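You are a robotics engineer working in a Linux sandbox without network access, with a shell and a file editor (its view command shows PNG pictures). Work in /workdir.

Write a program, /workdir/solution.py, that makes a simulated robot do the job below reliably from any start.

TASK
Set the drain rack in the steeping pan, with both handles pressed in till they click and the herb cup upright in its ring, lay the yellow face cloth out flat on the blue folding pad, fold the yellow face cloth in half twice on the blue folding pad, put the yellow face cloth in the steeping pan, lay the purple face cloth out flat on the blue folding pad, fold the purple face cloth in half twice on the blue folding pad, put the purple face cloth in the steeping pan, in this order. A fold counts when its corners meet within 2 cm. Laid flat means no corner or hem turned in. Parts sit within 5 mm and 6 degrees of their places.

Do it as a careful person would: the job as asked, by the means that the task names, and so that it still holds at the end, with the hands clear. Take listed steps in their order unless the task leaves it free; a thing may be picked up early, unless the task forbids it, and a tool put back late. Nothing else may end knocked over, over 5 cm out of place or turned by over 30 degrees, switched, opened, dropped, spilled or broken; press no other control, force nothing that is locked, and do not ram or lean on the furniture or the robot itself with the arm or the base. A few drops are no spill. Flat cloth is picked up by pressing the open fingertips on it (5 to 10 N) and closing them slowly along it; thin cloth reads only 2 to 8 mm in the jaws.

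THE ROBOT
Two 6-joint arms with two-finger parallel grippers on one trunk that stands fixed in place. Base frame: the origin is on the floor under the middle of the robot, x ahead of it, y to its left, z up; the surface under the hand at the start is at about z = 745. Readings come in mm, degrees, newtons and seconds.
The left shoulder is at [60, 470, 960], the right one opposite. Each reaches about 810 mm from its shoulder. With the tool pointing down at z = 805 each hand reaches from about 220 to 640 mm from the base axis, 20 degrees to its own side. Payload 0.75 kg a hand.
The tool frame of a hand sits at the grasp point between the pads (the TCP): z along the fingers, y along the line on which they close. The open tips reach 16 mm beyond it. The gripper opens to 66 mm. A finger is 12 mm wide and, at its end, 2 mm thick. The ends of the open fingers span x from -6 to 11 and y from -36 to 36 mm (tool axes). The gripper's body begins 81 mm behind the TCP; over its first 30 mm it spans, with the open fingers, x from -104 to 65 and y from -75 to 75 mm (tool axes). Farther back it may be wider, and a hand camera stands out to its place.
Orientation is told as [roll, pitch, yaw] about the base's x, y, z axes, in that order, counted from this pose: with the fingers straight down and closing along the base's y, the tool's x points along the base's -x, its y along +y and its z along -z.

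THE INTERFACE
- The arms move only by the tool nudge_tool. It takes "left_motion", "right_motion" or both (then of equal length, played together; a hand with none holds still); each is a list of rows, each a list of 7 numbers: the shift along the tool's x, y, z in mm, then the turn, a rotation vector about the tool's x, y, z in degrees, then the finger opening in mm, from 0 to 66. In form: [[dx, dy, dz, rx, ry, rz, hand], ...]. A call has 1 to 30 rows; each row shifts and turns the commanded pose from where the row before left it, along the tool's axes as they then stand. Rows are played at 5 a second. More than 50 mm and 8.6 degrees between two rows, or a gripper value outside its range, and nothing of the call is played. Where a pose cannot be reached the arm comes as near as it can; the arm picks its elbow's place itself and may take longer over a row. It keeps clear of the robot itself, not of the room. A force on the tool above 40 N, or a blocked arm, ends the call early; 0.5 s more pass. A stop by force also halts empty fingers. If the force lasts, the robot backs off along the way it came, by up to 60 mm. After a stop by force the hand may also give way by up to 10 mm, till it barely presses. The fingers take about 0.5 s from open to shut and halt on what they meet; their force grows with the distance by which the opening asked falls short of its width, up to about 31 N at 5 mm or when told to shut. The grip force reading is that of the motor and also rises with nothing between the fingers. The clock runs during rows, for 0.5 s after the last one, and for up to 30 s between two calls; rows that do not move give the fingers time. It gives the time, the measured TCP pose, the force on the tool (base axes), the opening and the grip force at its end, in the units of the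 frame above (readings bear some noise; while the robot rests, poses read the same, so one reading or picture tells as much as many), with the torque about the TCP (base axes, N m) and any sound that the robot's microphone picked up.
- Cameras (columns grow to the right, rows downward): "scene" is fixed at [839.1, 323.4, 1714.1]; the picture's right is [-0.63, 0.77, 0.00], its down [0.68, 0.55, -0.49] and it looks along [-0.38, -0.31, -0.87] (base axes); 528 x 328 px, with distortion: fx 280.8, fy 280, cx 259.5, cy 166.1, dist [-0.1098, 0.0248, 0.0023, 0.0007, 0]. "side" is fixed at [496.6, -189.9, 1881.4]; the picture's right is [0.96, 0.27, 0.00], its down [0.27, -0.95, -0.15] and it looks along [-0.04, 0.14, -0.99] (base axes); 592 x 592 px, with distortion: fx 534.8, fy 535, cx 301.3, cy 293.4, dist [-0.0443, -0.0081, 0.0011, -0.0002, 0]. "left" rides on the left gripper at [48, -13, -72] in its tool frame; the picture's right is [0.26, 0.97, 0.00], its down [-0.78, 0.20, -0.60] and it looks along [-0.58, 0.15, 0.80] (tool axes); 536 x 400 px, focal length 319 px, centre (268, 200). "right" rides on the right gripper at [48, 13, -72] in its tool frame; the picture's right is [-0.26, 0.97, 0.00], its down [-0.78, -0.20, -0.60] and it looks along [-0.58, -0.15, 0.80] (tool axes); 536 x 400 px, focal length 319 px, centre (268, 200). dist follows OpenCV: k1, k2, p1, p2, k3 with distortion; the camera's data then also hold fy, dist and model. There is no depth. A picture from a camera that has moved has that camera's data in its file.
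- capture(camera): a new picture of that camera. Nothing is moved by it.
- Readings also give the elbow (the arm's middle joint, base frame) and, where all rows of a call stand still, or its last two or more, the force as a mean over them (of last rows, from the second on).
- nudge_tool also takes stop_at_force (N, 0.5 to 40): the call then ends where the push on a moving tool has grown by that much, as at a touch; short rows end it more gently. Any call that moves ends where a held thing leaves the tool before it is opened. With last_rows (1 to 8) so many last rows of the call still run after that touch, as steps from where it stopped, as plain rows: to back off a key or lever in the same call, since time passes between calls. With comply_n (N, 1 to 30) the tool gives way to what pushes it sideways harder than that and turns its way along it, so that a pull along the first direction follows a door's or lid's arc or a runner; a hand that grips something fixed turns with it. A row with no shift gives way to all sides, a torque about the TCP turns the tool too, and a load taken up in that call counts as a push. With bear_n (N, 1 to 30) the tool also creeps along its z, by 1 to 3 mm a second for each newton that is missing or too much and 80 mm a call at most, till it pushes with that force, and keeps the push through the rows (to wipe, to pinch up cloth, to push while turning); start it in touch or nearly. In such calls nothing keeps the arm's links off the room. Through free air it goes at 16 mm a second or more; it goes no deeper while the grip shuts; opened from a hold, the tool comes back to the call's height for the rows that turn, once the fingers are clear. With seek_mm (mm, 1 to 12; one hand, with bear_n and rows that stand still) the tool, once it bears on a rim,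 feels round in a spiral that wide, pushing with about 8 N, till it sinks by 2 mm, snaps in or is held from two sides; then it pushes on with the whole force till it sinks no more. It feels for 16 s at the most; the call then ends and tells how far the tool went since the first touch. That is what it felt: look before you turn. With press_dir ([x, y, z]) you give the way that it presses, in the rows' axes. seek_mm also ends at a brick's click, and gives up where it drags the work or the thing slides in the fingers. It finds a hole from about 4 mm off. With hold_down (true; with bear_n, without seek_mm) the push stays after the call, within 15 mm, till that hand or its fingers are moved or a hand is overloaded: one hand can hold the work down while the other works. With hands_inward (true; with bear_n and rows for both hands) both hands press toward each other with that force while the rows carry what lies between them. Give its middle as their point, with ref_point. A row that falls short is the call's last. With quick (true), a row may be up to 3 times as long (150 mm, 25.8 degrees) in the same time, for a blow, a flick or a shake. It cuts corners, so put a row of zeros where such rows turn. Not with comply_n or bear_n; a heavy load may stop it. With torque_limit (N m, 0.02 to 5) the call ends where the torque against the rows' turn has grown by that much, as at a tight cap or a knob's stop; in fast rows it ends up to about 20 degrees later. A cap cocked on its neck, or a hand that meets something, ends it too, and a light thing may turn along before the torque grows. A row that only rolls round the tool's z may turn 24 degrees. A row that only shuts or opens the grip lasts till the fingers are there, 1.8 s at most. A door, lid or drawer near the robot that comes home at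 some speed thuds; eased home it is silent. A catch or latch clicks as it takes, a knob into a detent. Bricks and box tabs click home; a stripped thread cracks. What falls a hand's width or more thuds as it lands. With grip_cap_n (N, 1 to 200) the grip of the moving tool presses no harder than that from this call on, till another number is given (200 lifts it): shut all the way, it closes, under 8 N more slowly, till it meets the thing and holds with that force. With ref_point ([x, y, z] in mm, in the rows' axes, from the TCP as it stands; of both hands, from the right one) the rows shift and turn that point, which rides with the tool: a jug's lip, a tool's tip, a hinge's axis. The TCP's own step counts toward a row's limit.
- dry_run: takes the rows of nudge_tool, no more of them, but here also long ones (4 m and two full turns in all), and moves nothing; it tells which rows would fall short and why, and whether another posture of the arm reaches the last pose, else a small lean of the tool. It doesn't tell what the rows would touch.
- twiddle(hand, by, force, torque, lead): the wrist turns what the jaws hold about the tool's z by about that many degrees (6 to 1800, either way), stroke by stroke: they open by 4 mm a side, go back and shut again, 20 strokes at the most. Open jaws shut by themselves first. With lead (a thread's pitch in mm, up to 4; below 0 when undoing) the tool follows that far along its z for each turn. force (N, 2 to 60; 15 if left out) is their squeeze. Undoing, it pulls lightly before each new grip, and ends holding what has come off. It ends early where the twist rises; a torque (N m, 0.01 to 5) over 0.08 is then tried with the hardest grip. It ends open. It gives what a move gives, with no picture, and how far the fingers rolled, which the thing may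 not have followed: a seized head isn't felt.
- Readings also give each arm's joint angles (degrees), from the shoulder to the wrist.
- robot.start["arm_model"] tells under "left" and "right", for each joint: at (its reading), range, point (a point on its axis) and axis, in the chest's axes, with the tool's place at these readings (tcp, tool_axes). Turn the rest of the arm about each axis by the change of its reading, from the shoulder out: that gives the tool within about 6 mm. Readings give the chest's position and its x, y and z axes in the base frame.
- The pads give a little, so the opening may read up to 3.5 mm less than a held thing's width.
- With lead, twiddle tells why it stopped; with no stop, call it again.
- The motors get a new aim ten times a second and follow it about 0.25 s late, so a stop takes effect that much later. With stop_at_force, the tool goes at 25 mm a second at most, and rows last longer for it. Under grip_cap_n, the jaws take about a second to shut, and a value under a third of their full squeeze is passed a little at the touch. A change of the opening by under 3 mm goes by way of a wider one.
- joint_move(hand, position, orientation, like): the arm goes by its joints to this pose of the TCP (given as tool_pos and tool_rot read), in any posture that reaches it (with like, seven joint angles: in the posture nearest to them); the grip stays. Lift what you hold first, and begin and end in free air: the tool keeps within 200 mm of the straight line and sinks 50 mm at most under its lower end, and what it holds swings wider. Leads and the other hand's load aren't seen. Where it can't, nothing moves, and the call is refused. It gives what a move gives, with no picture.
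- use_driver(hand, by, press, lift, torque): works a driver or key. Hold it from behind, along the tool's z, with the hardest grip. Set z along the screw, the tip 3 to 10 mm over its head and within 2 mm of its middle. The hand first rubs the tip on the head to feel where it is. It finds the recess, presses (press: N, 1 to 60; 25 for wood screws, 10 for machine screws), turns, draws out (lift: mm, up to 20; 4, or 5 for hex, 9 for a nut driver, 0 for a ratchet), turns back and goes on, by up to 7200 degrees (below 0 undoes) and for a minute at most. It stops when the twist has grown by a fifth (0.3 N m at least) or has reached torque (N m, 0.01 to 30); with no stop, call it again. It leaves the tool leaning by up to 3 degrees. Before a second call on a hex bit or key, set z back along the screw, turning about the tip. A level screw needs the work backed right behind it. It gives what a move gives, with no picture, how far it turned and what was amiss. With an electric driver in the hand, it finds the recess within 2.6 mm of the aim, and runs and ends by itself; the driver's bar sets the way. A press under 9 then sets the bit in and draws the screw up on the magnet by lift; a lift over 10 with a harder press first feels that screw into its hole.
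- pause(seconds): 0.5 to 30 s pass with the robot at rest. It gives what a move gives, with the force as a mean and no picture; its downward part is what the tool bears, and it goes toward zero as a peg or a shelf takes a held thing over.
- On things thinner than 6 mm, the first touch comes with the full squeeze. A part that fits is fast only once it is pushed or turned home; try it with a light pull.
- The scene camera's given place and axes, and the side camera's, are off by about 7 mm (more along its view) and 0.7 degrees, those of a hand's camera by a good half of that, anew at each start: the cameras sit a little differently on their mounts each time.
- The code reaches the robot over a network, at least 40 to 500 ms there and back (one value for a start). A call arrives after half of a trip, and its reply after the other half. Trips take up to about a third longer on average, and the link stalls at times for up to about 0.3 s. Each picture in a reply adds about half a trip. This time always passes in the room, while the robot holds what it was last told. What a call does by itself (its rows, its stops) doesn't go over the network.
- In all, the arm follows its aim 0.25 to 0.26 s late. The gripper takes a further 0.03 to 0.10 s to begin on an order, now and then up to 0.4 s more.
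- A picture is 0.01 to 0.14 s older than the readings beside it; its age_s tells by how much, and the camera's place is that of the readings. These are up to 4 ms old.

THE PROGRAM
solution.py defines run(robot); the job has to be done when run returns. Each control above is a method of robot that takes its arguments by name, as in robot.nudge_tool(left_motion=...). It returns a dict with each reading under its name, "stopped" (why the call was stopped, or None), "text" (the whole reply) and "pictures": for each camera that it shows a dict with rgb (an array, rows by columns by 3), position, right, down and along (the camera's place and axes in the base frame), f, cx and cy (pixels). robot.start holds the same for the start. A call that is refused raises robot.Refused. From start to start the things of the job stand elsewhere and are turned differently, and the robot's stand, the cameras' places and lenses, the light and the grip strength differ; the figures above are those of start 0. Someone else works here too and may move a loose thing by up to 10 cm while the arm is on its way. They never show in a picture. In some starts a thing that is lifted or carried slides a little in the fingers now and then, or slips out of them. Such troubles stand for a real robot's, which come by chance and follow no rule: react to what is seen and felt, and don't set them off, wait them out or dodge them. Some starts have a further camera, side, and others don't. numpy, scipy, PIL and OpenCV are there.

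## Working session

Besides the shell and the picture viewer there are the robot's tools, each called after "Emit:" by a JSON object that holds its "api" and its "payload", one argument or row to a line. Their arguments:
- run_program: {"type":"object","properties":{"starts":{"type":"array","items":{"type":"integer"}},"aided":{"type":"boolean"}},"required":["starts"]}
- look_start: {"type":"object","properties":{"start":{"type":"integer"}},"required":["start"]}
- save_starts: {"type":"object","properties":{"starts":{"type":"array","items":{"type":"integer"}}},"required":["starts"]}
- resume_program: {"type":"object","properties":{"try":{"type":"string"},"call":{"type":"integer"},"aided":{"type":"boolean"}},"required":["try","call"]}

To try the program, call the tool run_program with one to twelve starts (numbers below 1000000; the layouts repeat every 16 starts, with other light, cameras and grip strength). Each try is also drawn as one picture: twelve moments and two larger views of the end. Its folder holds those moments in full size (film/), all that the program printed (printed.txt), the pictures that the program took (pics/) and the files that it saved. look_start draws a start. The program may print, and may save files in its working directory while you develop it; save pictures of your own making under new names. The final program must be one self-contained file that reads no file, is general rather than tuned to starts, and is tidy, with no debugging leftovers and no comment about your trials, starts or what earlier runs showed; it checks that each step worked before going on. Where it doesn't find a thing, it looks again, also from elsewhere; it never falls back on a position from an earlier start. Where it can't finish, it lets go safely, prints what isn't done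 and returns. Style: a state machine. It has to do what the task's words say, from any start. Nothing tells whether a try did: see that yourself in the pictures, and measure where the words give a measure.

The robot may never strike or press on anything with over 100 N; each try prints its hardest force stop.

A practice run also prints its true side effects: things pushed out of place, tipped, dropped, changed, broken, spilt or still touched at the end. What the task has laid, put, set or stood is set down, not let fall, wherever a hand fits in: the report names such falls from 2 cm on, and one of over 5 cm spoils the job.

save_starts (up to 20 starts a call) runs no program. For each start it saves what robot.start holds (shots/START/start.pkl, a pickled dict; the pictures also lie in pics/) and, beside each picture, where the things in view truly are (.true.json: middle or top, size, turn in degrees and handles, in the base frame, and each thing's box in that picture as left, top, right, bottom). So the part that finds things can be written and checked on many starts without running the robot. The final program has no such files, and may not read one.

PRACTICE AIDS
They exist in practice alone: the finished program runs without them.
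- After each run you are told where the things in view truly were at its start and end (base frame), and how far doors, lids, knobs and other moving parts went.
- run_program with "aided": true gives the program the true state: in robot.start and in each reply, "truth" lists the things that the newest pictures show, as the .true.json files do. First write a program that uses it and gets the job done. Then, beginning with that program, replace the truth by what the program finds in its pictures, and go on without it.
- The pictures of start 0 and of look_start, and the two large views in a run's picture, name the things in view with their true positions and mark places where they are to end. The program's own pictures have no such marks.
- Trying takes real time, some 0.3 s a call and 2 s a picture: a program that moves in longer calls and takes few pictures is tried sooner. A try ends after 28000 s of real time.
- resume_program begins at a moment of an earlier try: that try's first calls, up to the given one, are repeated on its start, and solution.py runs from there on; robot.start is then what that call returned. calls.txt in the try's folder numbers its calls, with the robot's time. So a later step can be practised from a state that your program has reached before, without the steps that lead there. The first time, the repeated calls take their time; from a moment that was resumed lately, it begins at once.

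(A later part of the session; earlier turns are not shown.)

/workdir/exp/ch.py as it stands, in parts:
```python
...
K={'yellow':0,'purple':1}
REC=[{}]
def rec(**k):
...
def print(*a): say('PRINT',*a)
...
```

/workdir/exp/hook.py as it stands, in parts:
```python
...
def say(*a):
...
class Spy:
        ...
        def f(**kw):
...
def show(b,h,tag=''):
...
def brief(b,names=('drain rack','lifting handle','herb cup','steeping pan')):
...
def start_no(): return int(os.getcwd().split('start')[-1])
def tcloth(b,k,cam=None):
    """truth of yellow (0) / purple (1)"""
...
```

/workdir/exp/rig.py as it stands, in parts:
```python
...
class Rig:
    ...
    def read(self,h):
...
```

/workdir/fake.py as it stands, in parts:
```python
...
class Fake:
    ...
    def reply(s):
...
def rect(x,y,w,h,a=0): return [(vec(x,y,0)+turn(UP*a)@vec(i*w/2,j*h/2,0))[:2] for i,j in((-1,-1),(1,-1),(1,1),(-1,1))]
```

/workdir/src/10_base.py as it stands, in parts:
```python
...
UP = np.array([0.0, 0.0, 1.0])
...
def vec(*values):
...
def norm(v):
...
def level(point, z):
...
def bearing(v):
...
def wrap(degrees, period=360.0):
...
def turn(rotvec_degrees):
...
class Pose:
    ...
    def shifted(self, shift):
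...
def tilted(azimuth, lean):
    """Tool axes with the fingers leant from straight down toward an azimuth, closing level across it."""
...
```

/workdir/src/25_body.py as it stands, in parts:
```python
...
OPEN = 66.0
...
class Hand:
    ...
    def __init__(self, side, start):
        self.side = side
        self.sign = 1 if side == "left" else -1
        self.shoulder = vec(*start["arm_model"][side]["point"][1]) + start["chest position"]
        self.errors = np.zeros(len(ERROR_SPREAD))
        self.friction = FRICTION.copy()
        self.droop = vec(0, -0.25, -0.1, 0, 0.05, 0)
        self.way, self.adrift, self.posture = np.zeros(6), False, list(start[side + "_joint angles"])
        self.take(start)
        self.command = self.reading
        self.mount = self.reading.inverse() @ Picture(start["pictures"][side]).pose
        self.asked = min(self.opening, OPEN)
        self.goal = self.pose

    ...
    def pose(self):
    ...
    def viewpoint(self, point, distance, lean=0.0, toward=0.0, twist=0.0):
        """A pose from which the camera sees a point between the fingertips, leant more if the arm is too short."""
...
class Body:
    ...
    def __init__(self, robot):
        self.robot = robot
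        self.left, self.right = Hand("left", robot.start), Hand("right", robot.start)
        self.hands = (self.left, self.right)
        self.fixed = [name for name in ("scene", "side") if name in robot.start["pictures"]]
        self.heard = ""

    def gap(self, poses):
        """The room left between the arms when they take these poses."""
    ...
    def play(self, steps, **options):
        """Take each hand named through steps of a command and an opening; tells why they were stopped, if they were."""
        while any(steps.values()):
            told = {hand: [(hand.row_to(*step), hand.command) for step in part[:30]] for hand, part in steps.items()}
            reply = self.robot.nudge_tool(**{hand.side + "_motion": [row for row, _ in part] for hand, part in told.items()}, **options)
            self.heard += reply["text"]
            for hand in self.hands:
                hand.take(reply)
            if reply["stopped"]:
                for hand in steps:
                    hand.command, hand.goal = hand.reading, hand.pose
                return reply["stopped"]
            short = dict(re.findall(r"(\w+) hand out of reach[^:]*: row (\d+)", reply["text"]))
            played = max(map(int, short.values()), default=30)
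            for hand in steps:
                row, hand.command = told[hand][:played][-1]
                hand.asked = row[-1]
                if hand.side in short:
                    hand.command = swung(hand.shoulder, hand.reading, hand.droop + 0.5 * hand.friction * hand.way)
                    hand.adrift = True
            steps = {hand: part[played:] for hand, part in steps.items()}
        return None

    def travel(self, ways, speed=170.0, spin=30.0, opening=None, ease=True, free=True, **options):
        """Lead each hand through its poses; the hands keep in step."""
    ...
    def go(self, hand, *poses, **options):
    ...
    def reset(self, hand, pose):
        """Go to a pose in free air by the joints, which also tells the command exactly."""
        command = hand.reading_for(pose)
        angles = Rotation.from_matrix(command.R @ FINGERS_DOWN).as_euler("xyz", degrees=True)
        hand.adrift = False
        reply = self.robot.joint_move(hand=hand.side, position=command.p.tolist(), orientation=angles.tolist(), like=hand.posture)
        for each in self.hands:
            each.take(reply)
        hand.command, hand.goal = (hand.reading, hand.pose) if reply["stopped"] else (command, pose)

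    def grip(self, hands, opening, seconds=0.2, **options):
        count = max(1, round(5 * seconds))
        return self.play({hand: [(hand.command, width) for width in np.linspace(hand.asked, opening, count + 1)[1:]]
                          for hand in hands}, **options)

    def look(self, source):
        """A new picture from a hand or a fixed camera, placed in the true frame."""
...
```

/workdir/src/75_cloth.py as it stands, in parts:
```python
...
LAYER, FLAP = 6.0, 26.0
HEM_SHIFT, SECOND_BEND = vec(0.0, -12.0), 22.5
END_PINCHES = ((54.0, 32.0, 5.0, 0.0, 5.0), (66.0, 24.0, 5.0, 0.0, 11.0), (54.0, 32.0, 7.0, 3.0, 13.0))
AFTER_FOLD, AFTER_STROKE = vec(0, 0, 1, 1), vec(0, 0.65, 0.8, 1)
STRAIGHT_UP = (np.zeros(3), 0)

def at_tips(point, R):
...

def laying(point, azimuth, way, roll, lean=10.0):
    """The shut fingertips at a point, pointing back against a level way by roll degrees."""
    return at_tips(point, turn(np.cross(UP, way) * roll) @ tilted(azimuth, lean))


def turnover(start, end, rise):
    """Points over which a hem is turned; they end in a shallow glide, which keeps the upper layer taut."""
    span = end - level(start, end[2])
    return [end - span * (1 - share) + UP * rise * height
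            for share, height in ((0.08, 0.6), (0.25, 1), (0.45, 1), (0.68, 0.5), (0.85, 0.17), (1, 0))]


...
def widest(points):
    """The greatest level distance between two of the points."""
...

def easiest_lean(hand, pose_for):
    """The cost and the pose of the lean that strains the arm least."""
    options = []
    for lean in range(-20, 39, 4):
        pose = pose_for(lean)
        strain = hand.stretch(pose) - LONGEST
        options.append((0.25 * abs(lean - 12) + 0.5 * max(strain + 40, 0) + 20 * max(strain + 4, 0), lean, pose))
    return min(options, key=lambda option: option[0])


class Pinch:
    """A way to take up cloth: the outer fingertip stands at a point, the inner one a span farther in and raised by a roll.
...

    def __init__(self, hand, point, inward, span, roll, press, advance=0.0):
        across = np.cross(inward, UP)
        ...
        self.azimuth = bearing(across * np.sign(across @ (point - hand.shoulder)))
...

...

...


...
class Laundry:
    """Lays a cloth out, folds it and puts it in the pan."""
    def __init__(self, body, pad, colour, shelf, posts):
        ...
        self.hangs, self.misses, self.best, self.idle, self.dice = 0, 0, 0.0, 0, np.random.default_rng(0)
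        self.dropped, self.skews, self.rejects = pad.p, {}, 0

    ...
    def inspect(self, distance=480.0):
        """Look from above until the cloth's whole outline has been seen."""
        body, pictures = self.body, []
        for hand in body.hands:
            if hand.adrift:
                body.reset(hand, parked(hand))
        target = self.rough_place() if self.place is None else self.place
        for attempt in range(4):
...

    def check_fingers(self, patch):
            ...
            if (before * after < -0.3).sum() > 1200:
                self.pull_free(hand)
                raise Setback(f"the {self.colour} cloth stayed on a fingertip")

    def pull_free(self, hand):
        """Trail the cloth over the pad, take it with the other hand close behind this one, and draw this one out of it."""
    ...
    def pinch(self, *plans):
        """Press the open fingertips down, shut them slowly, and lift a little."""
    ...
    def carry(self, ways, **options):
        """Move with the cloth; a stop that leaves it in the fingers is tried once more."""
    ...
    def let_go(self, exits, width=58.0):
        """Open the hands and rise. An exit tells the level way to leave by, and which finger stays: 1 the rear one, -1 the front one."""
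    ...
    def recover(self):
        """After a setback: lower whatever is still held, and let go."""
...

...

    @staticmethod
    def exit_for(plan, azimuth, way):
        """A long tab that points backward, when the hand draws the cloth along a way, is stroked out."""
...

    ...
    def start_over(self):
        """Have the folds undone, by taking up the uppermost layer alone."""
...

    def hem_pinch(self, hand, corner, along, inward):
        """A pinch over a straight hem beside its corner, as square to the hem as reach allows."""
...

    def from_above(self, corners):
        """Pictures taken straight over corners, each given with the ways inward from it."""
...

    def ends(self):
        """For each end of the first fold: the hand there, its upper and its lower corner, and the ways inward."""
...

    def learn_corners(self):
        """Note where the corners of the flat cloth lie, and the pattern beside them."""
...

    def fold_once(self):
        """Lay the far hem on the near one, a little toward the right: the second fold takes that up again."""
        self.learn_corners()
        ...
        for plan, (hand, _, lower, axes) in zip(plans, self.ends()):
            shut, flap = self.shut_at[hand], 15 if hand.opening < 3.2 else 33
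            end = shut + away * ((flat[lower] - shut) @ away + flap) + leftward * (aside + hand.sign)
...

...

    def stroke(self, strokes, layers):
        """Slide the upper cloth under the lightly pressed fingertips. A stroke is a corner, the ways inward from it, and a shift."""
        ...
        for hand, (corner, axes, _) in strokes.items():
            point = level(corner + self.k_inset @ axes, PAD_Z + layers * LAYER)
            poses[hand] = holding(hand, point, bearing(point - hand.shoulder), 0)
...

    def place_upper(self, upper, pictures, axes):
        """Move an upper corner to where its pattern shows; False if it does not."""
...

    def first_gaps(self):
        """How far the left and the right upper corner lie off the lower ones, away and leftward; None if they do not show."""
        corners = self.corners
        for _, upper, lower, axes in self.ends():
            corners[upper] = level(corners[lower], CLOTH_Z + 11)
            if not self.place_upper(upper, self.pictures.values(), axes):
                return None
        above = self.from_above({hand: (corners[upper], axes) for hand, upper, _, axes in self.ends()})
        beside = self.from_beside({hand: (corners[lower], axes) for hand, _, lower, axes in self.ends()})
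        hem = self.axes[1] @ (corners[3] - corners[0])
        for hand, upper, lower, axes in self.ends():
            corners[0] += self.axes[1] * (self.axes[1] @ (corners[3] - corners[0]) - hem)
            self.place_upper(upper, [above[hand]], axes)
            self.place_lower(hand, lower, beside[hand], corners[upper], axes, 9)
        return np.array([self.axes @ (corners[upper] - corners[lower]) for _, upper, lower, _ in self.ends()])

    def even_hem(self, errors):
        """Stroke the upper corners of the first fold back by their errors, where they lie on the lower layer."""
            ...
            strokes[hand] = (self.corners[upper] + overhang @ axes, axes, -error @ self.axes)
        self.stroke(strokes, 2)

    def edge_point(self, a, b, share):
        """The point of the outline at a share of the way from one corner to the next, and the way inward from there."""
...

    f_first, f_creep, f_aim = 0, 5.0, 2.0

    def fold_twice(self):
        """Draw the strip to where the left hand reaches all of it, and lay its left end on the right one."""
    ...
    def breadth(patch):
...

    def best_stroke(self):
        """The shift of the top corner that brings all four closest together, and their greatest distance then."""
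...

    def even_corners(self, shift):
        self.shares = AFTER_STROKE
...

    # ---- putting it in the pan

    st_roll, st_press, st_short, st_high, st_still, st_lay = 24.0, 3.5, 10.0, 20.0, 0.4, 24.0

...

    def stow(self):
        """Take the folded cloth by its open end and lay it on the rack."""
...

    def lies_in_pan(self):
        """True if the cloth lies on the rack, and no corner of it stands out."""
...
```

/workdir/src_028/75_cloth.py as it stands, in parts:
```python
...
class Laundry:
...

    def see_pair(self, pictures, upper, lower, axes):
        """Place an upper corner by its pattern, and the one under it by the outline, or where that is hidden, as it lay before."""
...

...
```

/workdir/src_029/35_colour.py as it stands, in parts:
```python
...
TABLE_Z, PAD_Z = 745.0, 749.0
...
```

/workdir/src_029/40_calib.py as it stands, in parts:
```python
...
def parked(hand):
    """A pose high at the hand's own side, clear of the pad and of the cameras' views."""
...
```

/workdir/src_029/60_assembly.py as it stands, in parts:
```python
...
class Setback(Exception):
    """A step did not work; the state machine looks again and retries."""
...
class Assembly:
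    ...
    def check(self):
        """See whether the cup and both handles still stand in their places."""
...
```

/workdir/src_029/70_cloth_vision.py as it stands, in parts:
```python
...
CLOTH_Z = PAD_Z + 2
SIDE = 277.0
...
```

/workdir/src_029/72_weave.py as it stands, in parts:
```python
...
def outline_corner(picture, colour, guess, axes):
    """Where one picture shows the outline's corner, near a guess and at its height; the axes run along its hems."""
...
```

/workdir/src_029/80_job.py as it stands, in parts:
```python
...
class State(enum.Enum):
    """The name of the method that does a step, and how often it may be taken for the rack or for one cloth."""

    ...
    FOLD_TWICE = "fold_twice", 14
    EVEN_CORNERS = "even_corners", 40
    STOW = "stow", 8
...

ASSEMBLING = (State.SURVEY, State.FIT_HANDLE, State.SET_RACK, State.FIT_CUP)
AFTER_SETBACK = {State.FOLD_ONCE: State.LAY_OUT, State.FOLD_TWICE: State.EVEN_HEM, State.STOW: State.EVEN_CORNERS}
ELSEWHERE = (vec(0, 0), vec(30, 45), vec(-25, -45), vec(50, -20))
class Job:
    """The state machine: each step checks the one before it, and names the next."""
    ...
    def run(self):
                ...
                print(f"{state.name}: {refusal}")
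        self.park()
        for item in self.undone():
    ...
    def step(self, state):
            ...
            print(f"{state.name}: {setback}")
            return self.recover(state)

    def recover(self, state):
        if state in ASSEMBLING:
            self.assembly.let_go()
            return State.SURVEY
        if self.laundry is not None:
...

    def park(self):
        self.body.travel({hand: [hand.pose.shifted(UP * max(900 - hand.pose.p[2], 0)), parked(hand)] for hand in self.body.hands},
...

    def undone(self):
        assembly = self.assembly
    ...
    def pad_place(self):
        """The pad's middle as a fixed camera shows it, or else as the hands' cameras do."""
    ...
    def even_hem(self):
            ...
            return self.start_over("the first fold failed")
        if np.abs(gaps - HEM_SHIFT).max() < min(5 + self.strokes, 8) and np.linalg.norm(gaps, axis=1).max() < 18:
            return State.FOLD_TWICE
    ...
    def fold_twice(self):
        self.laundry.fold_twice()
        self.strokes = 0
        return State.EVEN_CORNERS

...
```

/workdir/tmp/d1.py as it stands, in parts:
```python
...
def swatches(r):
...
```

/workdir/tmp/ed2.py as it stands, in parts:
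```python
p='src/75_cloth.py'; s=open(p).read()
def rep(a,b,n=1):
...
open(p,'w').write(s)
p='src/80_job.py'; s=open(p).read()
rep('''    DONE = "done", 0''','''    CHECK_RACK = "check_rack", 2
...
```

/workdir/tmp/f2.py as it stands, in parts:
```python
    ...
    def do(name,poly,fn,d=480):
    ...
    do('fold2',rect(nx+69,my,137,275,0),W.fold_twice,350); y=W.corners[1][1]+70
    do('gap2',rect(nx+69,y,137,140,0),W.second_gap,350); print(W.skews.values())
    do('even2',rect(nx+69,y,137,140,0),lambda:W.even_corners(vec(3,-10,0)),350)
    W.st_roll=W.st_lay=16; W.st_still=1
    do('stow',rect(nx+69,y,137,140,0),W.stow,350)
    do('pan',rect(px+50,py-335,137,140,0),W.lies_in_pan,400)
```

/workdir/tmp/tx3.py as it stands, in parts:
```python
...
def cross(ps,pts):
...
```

```bash
cd /workdir && ./py - <<'E'
s=open('src/25_body.py').read()
s=s.replace('''        self.way, self.adrift, self.posture = np.zeros(6), False, list(start[side + "_joint angles"])
''','''        self.way, self.posture = np.zeros(6), list(start[side + "_joint angles"])
''')
s=s.replace('''        self.heard = ""

''','''        self.heard, self.adrift = "", False

''')
s=s.replace('''            if reply["stopped"]:
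                for hand in steps:''','''            short = dict(re.findall(r"(\\w+) hand out of reach[^:]*: row (\\d+)", reply["text"]))
            self.adrift |= bool(short or reply["stopped"])
            if reply["stopped"]:
                for hand in steps:''')
s=s.replace('''                return reply["stopped"]
            short = dict(re.findall(r"(\\w+) hand out of reach[^:]*: row (\\d+)", reply["text"]))
''','''                return reply["stopped"]
''')
s=s.replace('''                    hand.adrift = True
''','').replace('''        hand.adrift = False
''','')
s=s.replace('''    def grip(self''','''    def gather(self):
        """Park both hands. This also sets their commands right, which are known only roughly after a stop."""
        self.travel({hand: [hand.pose.shifted(UP * max(900 - hand.pose.p[2], 0)), parked(hand)] for hand in self.hands},
                    speed=210, spin=37, opening=OPEN)
        self.adrift = False
        for hand in self.hands:
            self.reset(hand, parked(hand))

    def grip(self''')
open('src/25_body.py','w').write(s)

s=open('src/75_cloth.py').read(); old=open('src_028/75_cloth.py').read()
def cut(t,a,b): return t[t.index(a):t.index(b)]
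def put(a,b,new):
    global s
    s=s[:s.index(a)]+new+s[s.index(b):]
s=s.replace('''        for hand in body.hands:
            if hand.adrift:
                body.reset(hand, parked(hand))
''','''        if body.adrift:
            body.gather()
''')
put('HEM_SHIFT, SECOND_BEND','STRAIGHT_UP =','''HEM_SHIFT, STACK_SHIFT = vec(5.0, -13.0), vec(0.0, 3.0)
DRAW_SLIP, FOLD_CREEP, SECOND_BEND = 9.0, 4.0, 23.5
END_PINCHES = ((66.0, 24.0, 5.0, 0.0, 13.0), (54.0, 32.0, 5.0, 0.0, 2.0), (66.0, 24.0, 7.0, 3.0, 16.0))
''')
s=s.replace('def easiest_lean(hand, pose_for):','def easiest_lean(hand, pose_for, leans):').replace('for lean in range(-20, 39, 4):','for lean in leans:')
s=s.replace('press, advance=0.0):','press, advance=0.0, leans=range(-20, 39, 4)):').replace('easiest_lean(hand, pose_for)\n','easiest_lean(hand, pose_for, leans)\n')
s=s.replace('self.dropped, self.skews, self.rejects = pad.p, {}, 0','self.dropped, self.rejects, self.snags = pad.p, 0, 0')
s=s.replace('''                self.pull_free(hand)
''','''                self.snags += 1
                if self.snags > 4:
                    raise Impasse(f"the {self.colour} cloth does not come off a fingertip")
                self.pull_free(hand)
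''')
put('    def hem_pinch','    def ends(',cut(old,'    def hem_pinch','    def ends('))
put('    def learn_corners','    def fold_once',cut(old,'    def learn_corners','    def fold_once'))
s=s.replace('flap = self.shut_at[hand], 15 if hand.opening < 3.2 else 33','flap = self.shut_at[hand], 33 if hand.opening < 3.2 else 46')
s=s.replace('"""Lay the far hem on the near one, a little toward the right: the second fold takes that up again."""','"""Lay the far hem a little short of the near one, and toward the right: the second fold takes that up again."""')
put('    def first_gaps','    def even_hem',cut(old,'    def see_pair','    def first_gaps')+'''    def first_gaps(self):
        """How far the left and the right upper corner lie off the lower ones, away and leftward; None if they do not show."""
        corners, leftward = self.corners, self.axes[1]
        for _, upper, lower, axes in self.ends():
            corners[upper] = level(corners[lower] + (HEM_SHIFT + (5, 0)) @ self.axes, CLOTH_Z + 11)
            if not self.place_upper(upper, self.pictures.values(), axes):
                return None
        above = self.from_above({hand: (corners[upper], axes) for hand, upper, _, axes in self.ends()})
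        hem = leftward @ (corners[3] - corners[0])
        for hand, *pair in self.ends():
            corners[0] += leftward * (leftward @ (corners[3] - corners[0]) - hem)
            self.see_pair([self.pictures.get(hand, above[hand]), above[hand]], *pair)
        return np.array([self.axes @ (corners[upper] - corners[lower]) for _, upper, lower, _ in self.ends()])

''')
put('    f_first, f_creep','    @staticmethod\n    def breadth','''    f_roll, f_short, f_high, f_shift = 32, 12.0, 32.0, STACK_SHIFT

    def take_end(self):
        """Pinch both layers in the middle of the strip's left end; also tells how much cloth such a pinch takes up."""
        hand, quad = self.body.left, self.patch.quad()
        point, inward = self.edge_point(quad[2], quad[3], 0.55)
        *manner, flap = END_PINCHES[self.rejects % len(END_PINCHES)]
        plan = Pinch(hand, point - 4 * inward, inward, *manner, leans=[3])
        self.rejects += 1
        self.pinch(plan)
        if not 3.0 < hand.opening < 5.6:
            raise Setback("the pinch did not catch just the two layers")
        self.rejects = 0
        return plan, flap

    def watch_end(self):
        """Bring the right camera to the strip's right end, and place the two corners there."""
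        hand, corners, before = self.body.right, self.corners, self.corners[1].copy()
        self.body.go(hand, hand.viewpoint(before + 25 * self.axes.sum(0), 310, -5), speed=220, spin=38, opening=OPEN)
        pictures = [self.body.look(hand)]
        self.place_upper(1, pictures, self.axes)
        corners[0] += corners[1] - before - DRAW_SLIP * self.axes[1]
        self.see_pair(pictures * 2, 1, 0, self.axes)

    def fold_twice(self):
        """Draw the strip to where the left hand reaches all of it, and lay its left end on the right one."""
        hand, (plan, flap), corners, (away, leftward) = self.body.left, self.take_end(), self.corners, self.axes
        draw = leftward * np.clip(-85 - corners[1][1], 22, 130)
        start = self.shut_at[hand] + draw
        self.carry({hand: [at_tips(start + UP * 24, plan.pose.R)]}, speed=70, free=False)
        corners += draw
        self.watch_end()
        corners[1] -= FOLD_CREEP * leftward
        beside, inner = away @ (start - corners[3]), self.axes @ (corners[2] - corners[3]) * (1, -1) - (0, SECOND_BEND)
        aim = level(corners[:2].mean(0) + (self.f_shift - inner / 2) @ self.axes, CLOTH_Z + 3 * LAYER + 2)
        corners[3] = aim + self.f_short * leftward
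        end = level(corners[3] + away * (beside - 2) + leftward * flap, PAD_Z + self.f_high)
        R = turn(away * -self.f_roll) @ tilted(bearing(away), plan.lean)
        self.carry({hand: [at_tips(point, R) for point in turnover(start, end, 55)]}, speed=90, free=False)
        self.guide(aim, end[2], R)
        corners[2] = corners[3] + inner @ self.axes
        self.let_go({hand: (-leftward, 1)})
        self.place, self.shares = corners[1] + (away + leftward) * SIDE / 4, vec(0, 0, 1, 1)

    def guide(self, aim, height, R):
        """While the right camera watches, move the held end until its corner lies where it should."""
        hand = self.body.left
        for _ in range(4):
            self.place_upper(3, [self.body.look(self.body.right)], self.axes)
            error = aim - self.corners[3]
            if norm(error) < 2.5:
                break
            self.carry({hand: [at_tips(level(hand.tips + error * min(1, 30 / norm(error)), height), R)]}, speed=40, free=False)
            self.corners[3] = aim

    def second_gap(self):
        """The greatest distance between the four corners. The hidden ones follow the top one by shares, and fill the outline."""
        hand, corners, axes, before = self.body.right, self.corners, self.axes, self.corners[3].copy()
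        if self.breadth(self.patch) > SIDE / 2 + 30 or not self.place_upper(3, self.pictures.values(), axes):
            return math.inf
        picture = self.from_above({hand: (corners[3] - 6 * axes.sum(0), axes)})[hand]
        self.place_upper(3, [picture], axes)
        corners[:3] += self.shares[:3, None] * (corners[3] - before)
        outline = self.outline = outline_corner(picture, self.colour, corners[3] - UP * LAYER, axes)
        if outline is None:
            return math.inf
        for axis in axes:
            inside = (corners - outline) @ axis
            shifts = np.maximum(-inside[:3], 0)
            shifts[inside[:3].argmin()] -= max(inside.min() - 2, 0)
            corners[:3] += shifts[:, None] * axis
        return widest(corners)

''')
put('    def best_stroke','    # ---- putting it in the pan','')
put('    st_roll, st_press','    def lies_in_pan','''    st_near, st_roll, st_press, st_more, st_high, st_still, st_lay = True, 22.0, 3.5, 4.0, 20.0, 0.4, 22.0

    def scoop(self):
        """Slide a finger under all four hems beside the corners, and lift them."""
        hand, quad = self.body.right, self.patch.quad()
        point, inward = self.edge_point(quad[3], quad[0], 0.75) if self.st_near else self.edge_point(quad[0], quad[1], 0.25)
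        advance = np.clip((self.corners[0] - point) @ inward + self.st_more, 0, 14)
        self.shares = np.ones(4)
        plan = Pinch(hand, point - 5 * inward, inward, OPEN, self.st_roll, self.st_press, advance)
        self.pinch(plan)
        self.carry({hand: [at_tips(self.shut_at[hand] + 12 * inward + UP * 60, plan.pose.R)]}, speed=70)
        return plan

    def stow(self):
        """Take the folded cloth by its hems and lay it on the rack."""
        hand, plan = self.body.right, self.scoop()
        shut, inward, middle = self.shut_at[hand], plan.inward, np.mean([corner.point for corner in self.patch.quad()], 0)
        swing = turn(UP * wrap(wrap(bearing(self.shelf.R[:, 0]), 180) - plan.azimuth))
        floor, way = self.shelf.p, swing @ inward
        last = floor + swing @ level(shut - middle, 0) + way * 8 + UP * self.st_high
        drop, high = SIDE / 2 - 15, PAD_Z + SIDE / 2 + 110
        first, R = level(last + way * 105, floor[2]), plan.pose.R
        lying = turn(np.cross(inward, UP) * (self.st_lay - self.st_roll)) @ R
        self.carry({hand: [at_tips(level(shut + inward * 25, PAD_Z + drop), R), at_tips(level(shut + inward * 35, high), R),
                           at_tips(level(first, high), swing @ R), at_tips(first + UP * (drop + 15), swing @ R)]}, speed=110)
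        self.carry({hand: [at_tips(level(last + way * 45, floor[2] + 0.6 * drop), swing @ R), at_tips(last, swing @ lying)]},
                   speed=70, free=False)
        self.let_go({hand: (-20 * self.st_still * way, self.st_still)}, 62)
        self.corners = (self.corners - level(shut, PAD_Z)) @ swing.T + level(last, floor[2])
        self.place, self.axes = floor, self.axes @ swing.T

''')
put('def laying(','def turnover(','')
s=s.replace('def stroke(self, strokes, layers):','def stroke(self, strokes):').replace('PAD_Z + layers * LAYER','PAD_Z + 2 * LAYER').replace('self.stroke(strokes, 2)','self.stroke(strokes)')
open('src/75_cloth.py','w').write(s)

s=open('src/80_job.py').read()
s=s.replace('EVEN_CORNERS = "even_corners", 40','CHECK_FOLD = "check_fold", 22').replace('State.EVEN_CORNERS','State.CHECK_FOLD')
put('    def even_corners','    def stow','''    def check_fold(self):
        self.laundry.inspect(350)
        if self.laundry.second_gap() > min(16.5 + 0.5 * self.visits[State.FOLD_TWICE], 19):
            return self.start_over("the corners of the second fold do not meet")
        return State.STOW

''')
s=s.replace('''        self.laundry.fold_twice()
        self.strokes = 0
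''','''        self.laundry.fold_twice()
''')
put('        if np.abs(gaps - HEM_SHIFT)','    def fold_twice','''        errors, hidden = gaps - HEM_SHIFT, gaps[:, 0] < 1
        if np.abs(errors).max() < min(4 + self.strokes, 7.5) and not hidden.any() and np.linalg.norm(gaps, axis=1).max() < 18.5:
            return State.FOLD_TWICE
        if self.strokes == 6:
            return self.start_over("the corners of the first fold do not meet")
        self.strokes += 1
        self.laundry.even_hem(errors - np.outer(hidden, (3, 0)))
        return State.EVEN_HEM

''')
put('    def park(self)','    def undone','')
s=s.replace('self.park()','self.body.gather()')
s=s.replace('''            return self.recover(state)

''','''            return self.recover(state)
        except Impasse as impasse:
            print(f"{state.name}: {impasse}")
            return State.DONE

''')
s=s.replace('''        for hand in body.hands:
            body.reset(hand, parked(hand))
        place = self.pad_place()''','''        body.gather()
        place = self.pad_place()''')
open('src/80_job.py','w').write(s)
E
grep -n "class Setback" -A3 src/*.py; grep -n "def wrap" -A4 src/10_base.py; cat fake.py | head -70
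```

```text
src/60_assembly.py:17:class Setback(Exception):
src/60_assembly.py-18-    """A step did not work; the state machine looks again and retries."""
src/60_assembly.py-19-
src/60_assembly.py-20-
44:def wrap(degrees, period=360.0):
45-    return (degrees + period / 2) % period - period / 2
46-
47-
48-def turn(rotvec_degrees):
from dv import *
import pickle
class Fake:
    """kinematic stand-in: perfect arms, a scripted flat polygon for the cloth"""
    class Refused(Exception): pass
    def __init__(s,pad,colour='yellow'):
        s.start=pickle.load(open('/workdir/shots/0/start.pkl','rb')); s.pad=vec(*pad,PAD_Z); s.colour=colour; s.poly=None; s.t=0; s.n=0
        s.T={h:tool(s.start,h) for h in('left','right')}; s.o={h:66. for h in s.T}
        s.mount={h:s.T[h].inverse()@Picture(s.start['pictures'][h]).pose for h in s.T}; s.body=None; s.stat={}; s.posts=[]
    def reply(s):
        r={'stopped':None,'text':'','clock':s.t}
        for h,T in s.T.items():
            r[h+'_tool_pos']=T.p.tolist(); r[h+'_tool_rot']=Rotation.from_matrix(T.R@FINGERS_DOWN).as_euler('xyz',degrees=True).tolist(); r[h+'_opening']=max(s.o[h],3.1); r[h+'_ft_force']=[0,0,0]; r[h+'_finger_force']=0
        return r
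    def note(s,k,v): 
        if v<s.stat.get(k,(1e9,))[0]: s.stat[k]=(round(v),s.n)
    def nudge_tool(s,**kw):
        s.n+=1; rows={h:kw[h+'_motion'] for h in s.T if h+'_motion' in kw}; n={len(r) for r in rows.values()}; assert len(n)==1 and max(n)<=30,n
        for i in range(max(n)):
            for h,r in rows.items():
                assert np.isfinite(r[i]).all() and 0<=r[i][6]<=66
                s.T[h]=s.T[h]@Pose(r[i][:3],turn(r[i][3:6])); s.o[h]=r[i][6]
            H={hand:s.T[hand.side] for hand in s.body.hands}
            for hand in H: hand.opening=s.o[hand.side]
            s.note('gap',s.body.gap(H))
            for hand,T in H.items():
                s.note('margin',hand.margin(T)); s.note('clear',clearance(T.shifted(UP*24),s.o[hand.side],[(x,y,z+24,r) for x,y,z,r in s.posts]))
        s.t+=0.2*max(n)+0.8; return s.reply()
    def joint_move(s,hand,position,orientation,**k):
        s.T[hand]=Pose(position,Rotation.from_euler('xyz',orientation,degrees=True).as_matrix()@FINGERS_DOWN); return s.reply()
    def capture(s,camera):
        d=dict(s.start['pictures'][camera]); s.t+=0.4
        if camera in s.T:
            P=s.T[camera]@s.mount[camera]; d.update(position=P.p,right=P.R[:,0],down=P.R[:,1],along=P.R[:,2])
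        p=Picture(d); im=np.full(p.rgb.shape,110,np.uint8)
        def fill(poly,c):
            poly=np.array(poly,float); poly=np.vstack([np.linspace(a,b,12) for a,b in zip(poly,np.roll(poly,-1,0))])
            cv2.fillPoly(im,[(np.clip(p.project(np.column_stack([poly,np.full(len(poly),751)])),-4000,4000)*8).astype(np.int32)],c,shift=3)
        fill([s.pad[:2]+PAD_HALF*k for k in((1,1),(1,-1),(-1,-1),(-1,1))],(50,90,120))
        if s.poly is not None: fill(s.poly,(170,135,15) if s.colour=='yellow' else (100,55,115))
        d['rgb']=im; return {'pictures':{camera:d},'text':''}
def setup(pad,colour='yellow'):
    f=Fake(pad,colour); b=Body(f); f.body=b
    for h in b.hands: h.friction*=0.01; h.droop*=0; h.learn=lambda:None; b.reset(h,parked(h))
    rack=Pose(f.pad+vec(50,-335,0),turn(UP*90)); 
    posts=[(*rack.apply(s+SEATED_TOP),14) for s in SOCKETS]+[(*rack.apply(RING+UP*46),18)]+[(*p,5) for p in rack.apply(rectangle(RIM_INNER+4,RIM_Z-PAD_Z,8)[0])]
    f.posts=posts
    return f,b,Laundry(b,Pose(f.pad,np.eye(3)),colour,rack,posts)
def rect(x,y,w,h,a=0): return [(vec(x,y,0)+turn(UP*a)@vec(i*w/2,j*h/2,0))[:2] for i,j in((-1,-1),(1,-1),(1,1),(-1,1))]
```

```bash
cd /workdir && sed -i 's/wrap(wrap(bearing(self.shelf.R\[:, 0\]), 180) - plan.azimuth)/wrap(wrap(bearing(self.shelf.R[:, 1]), 180) - plan.azimuth)/' src/75_cloth.py && ./py - <<'E'
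s=open('src/60_assembly.py').read()
s=s.replace('''looks again and retries."""

''','''looks again and retries."""


class Impasse(Exception):
    """A trouble that further tries will not mend."""

''',1)
open('src/60_assembly.py','w').write(s)
s=open('tmp/f2.py').read()
s=s.replace("; print(W.skews.values())","").replace("    do('even2',rect(nx+69,y,137,140,0),lambda:W.even_corners(vec(3,-10,0)),350)\n","")
s=s.replace("""    W.st_roll=W.st_lay=16; W.st_still=1
    do('stow',rect(nx+69,y,137,140,0),W.stow,350)""","""    c=W.corners.copy(),W.axes.copy()
    for W.st_near,W.st_lay in((0,22),(0,40),(1,22),(1,40)):
        W.corners,W.axes=c; do('stow',rect(nx+69,y,137,140,0),W.stow,350)""")
open('tmp/f2.py','w').write(s)
E
timeout 300 ./py tmp/f2.py | cut -c1-170
```

```text
(495, 5) fold1 1 0 27s {'gap': (67, 11), 'margin': (1, 12), 'clear': (-5, 8)} None
(495, 5) gaps 1 0 4s {'gap': (79, 1), 'margin': (22, 1), 'clear': (67, 2)} [[9.0, -13.0], [9.0, -13.0]]
(495, 5) even 1 0 9s {'gap': (0, 2), 'margin': (31, 6), 'clear': (13, 6)} None
(495, 5) fold2 1 0 28s {'gap': (-35, 13), 'margin': (7, 7), 'clear': (-3, 6)} None
(495, 5) gap2 1 0 3s {'gap': (-37, 1), 'margin': (35, 2), 'clear': (90, 2)} 14.0
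(495, 5) stow 1 0 29s {'gap': (93, 1), 'margin': (-3, 6), 'clear': (-4, 13)} None
(495, 5) stow 1 0 29s {'gap': (136, 1), 'margin': (-3, 6), 'clear': (-4, 13)} None
(495, 5) stow 1 0 30s {'gap': (136, 1), 'margin': (4, 6), 'clear': (-1, 14)} None
(495, 5) stow 1 0 30s {'gap': (136, 1), 'margin': (4, 6), 'clear': (-2, 14)} None
(495, 5) pan 3 0 0s {'gap': (417, 1), 'margin': (37, 1), 'clear': (62, 1)} 1.0
(445, 55) fold1 1 1 28s {'gap': (70, 11), 'margin': (-5, 12), 'clear': (-5, 8)} None
(445, 55) gaps 1 0 4s {'gap': (80, 1), 'margin': (21, 1), 'clear': (67, 2)} [[9.0, -13.0], [9.0, -13.0]]
(445, 55) even 1 0 9s {'gap': (-4, 2), 'margin': (23, 6), 'clear': (13, 6)} None
(445, 55) fold2 1 0 28s {'gap': (-37, 13), 'margin': (3, 7), 'clear': (-3, 6)} None
(445, 55) gap2 1 0 3s {'gap': (-40, 1), 'margin': (31, 1), 'clear': (76, 2)} 10.0
(445, 55) stow 1 0 29s {'gap': (83, 1), 'margin': (-5, 8), 'clear': (-2, 13)} None
(445, 55) stow 1 0 29s {'gap': (117, 1), 'margin': (-5, 8), 'clear': (-5, 13)} None
(445, 55) stow 1 0 30s {'gap': (117, 1), 'margin': (6, 8), 'clear': (-1, 14)} None
(445, 55) stow 1 0 30s {'gap': (117, 1), 'margin': (6, 8), 'clear': (-3, 14)} None
(445, 55) pan 3 0 0s {'gap': (361, 1), 'margin': (33, 1), 'clear': (63, 1)} 1.0
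(445, -95) fold1 1 2 28s {'gap': (69, 11), 'margin': (-8, 12), 'clear': (-5, 8)} None
(445, -95) gaps 1 0 4s {'gap': (78, 1), 'margin': (20, 1), 'clear': (67, 2)} [[9.0, -13.0], [9.0, -13.0]]
(445, -95) even 1 0 9s {'gap': (-3, 2), 'margin': (20, 6), 'clear': (13, 6)} None
(445, -95) fold2 1 0 29s {'gap': (-32, 13), 'margin': (5, 9), 'clear': (-3, 6)} None
(445, -95) gap2 1 0 3s {'gap': (-37, 1), 'margin': (32, 1), 'clear': (99, 1)} 14.0
(445, -95) stow 1 0 31s {'gap': (86, 1), 'margin': (-7, 6), 'clear': (-5, 14)} None
(445, -95) stow 1 0 31s {'gap': (119, 1), 'margin': (-7, 6), 'clear': (-5, 14)} None
(445, -95) stow 1 0 31s {'gap': (119, 1), 'margin': (3, 6), 'clear': (-1, 14)} None
(445, -95) stow 1 0 31s {'gap': (119, 1), 'margin': (3, 6), 'clear': (-3, 14)} None
(445, -95) pan 3 0 0s {'gap': (498, 1), 'margin': (29, 2), 'clear': (67, 1)} 1.0
```

```bash
cd /workdir && ./py - <<'E'
s=open('src/75_cloth.py').read()
if 'self.body.go(self.body.right, parked(self.body.right), speed=220, spin=38)\n        self.let_go' not in s:
    s=s.replace('''        self.let_go({hand: (-leftward, 1)})''','''        self.body.go(self.body.right, parked(self.body.right), speed=220, spin=38)
        self.let_go({hand: (-leftward, 1)})''')
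open('src/75_cloth.py','w').write(s)
E
cat > exp/c12.py <<'E'
SN=start_no() if 'start' in os.getcwd() else 0
DICE=np.random.default_rng(SN)
pick=lambda c:c[DICE.integers(len(c))]
Laundry.cap=(200,12)[SN%2]
def variant(W):
    v=dict(st_near=pick((1,1,0)),st_roll=pick((18,23)),st_more=pick((0,7)),st_still=.4,f_roll=pick((26,34)),f_short=pick((6,14)),f_high=pick((32,32,38)))
    v['st_lay']=v['st_roll']+pick((0,15)); v['f_shift']=vec(3,0) if v['st_near'] else vec(0,3)
    v['cap']=W.cap; W.__dict__.update(v); return v
def tc(W):
    t=tcloth(W.body,K[W.colour])
    return None if t is None or getattr(W,'ix',None) is None else np.array(t['own_corners'])[W.ix]-W.off
def note(W,kind,**k):
    c=tc(W); REC[-1].setdefault('ev',[]).append(dict(kind=kind,n=W.body.robot.n,true=c,est=W.corners.copy(),axes=W.axes,**k)); rec()
    if c is not None: say('  N',kind,'err',(W.corners-c)[:,:2].round().astype(int),'true',(c-c[0])[1:,:2].round().astype(int),'wide',int(widest(c)),int(widest(W.corners)))
def after(name,f):
    g=getattr(Laundry,name)
    def h(W,*a):
        r=g(W,*a); f(W,r,*a); return r
    setattr(Laundry,name,h)
after('learn_corners',lambda W,r:note(W,'flat'))
after('first_gaps',lambda W,r:note(W,'hem',r=r))
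after('second_gap',lambda W,r:note(W,'stack',r=r,outline=getattr(W,'outline',None),breadth=W.breadth(W.patch)))
after('watch_end',lambda W,r:note(W,'mid'))
_guide=Laundry.guide
def guide2(W,aim,height,R):
    W.aim=aim
    try: _guide(W,aim,height,R)
    finally: W.aim=None
Laundry.guide=guide2
after('place_upper',lambda W,r,*a:note(W,'held',found=r,aim=W.aim,tips=W.body.left.tips,score=W.swatches[3].score) if getattr(W,'aim',None) is not None else 0)
_stroke=Laundry.stroke
def stroke2(W,S):
    W.stroked={}
    try: _stroke(W,S)
    finally:
        for h,L in W.stroked.items(): say('  K',h.side[0],'want',S[h][2][:2],'z',L[0][0][2]-PAD_Z,*[x for p,F in L for x in((p-L[0][0]).round(),F.round())])
        REC[-1].setdefault('ev',[]).append(dict(kind='stroke',layers=2,**{h.side[0]:dict(want=S[h][2],path=L) for h,L in W.stroked.items()})); rec()
Laundry.stroke=stroke2
def scooped(W,plan):
    h=W.body.right; W.body.look(h,'lifted'); note(W,'scoop',shut=W.shut_at[h],jaw=h.opening,adv=plan.advance,spot=plan.spot,inward=plan.inward,v=(W.st_near,W.st_roll,W.st_lay,W.st_more),tips=h.tips)
after('scoop',scooped)
after('lies_in_pan',lambda W,r:(note(W,'pan0',ok=r),say('  PAN',r)))
_cc=Job.check_cloth; FORCED=[]
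def check_cloth(J):
    W=J.laundry
    if W.colour=='purple':
        W.inspect(400); ok=W.lies_in_pan(); FORCED.append(W.colour)
        if ok and len(FORCED)<2:
            J.body.gather(); A=J.assembly; A.check(); say('CHECK',A.cup_in,A.seated,'t',J.body.robot.last['clock'],int(time.time()-J.body.robot.t0)); J.body.look(J.body.fixed[-1]); brief(J.body); J.visits.clear()
        return J.start_over('forced' if ok else 'not in pan')
    return _cc(J)
Job.check_cloth=check_cloth
LIMIT=2500
E
timeout 300 ./py tmp/f2.py | grep "fold2\|gap2" | cut -c1-170; ./ex.sh exp/ch.py exp/c12.py; sed -n '/    def check(self/,/^$/p' src/60_assembly.py
```

```text
(495, 5) fold2 1 0 30s {'gap': (36, 1), 'margin': (7, 7), 'clear': (-3, 6)} None
(495, 5) gap2 1 0 3s {'gap': (93, 2), 'margin': (35, 2), 'clear': (90, 2)} 14.0
(445, 55) fold2 1 0 30s {'gap': (30, 1), 'margin': (3, 7), 'clear': (-3, 6)} None
(445, 55) gap2 1 0 3s {'gap': (83, 2), 'margin': (31, 1), 'clear': (76, 2)} 10.0
(445, -95) fold2 1 0 32s {'gap': (31, 1), 'margin': (5, 9), 'clear': (-3, 6)} None
(445, -95) gap2 1 0 3s {'gap': (86, 2), 'margin': (32, 1), 'clear': (99, 1)} 14.0
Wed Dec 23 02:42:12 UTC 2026
    def check(self):
        """See whether the cup and both handles still stand in their places."""
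        self.cup_in = self.cup_stands()
        pictures = [self.view(self.seat_of(index), 280, -10) for index in (0, 1)]
        self.seated = [HANDLE.fit([picture], self.seat_of(index), (8, 8, 0))[1] > 0.2 for index, picture in enumerate(pictures)]
```

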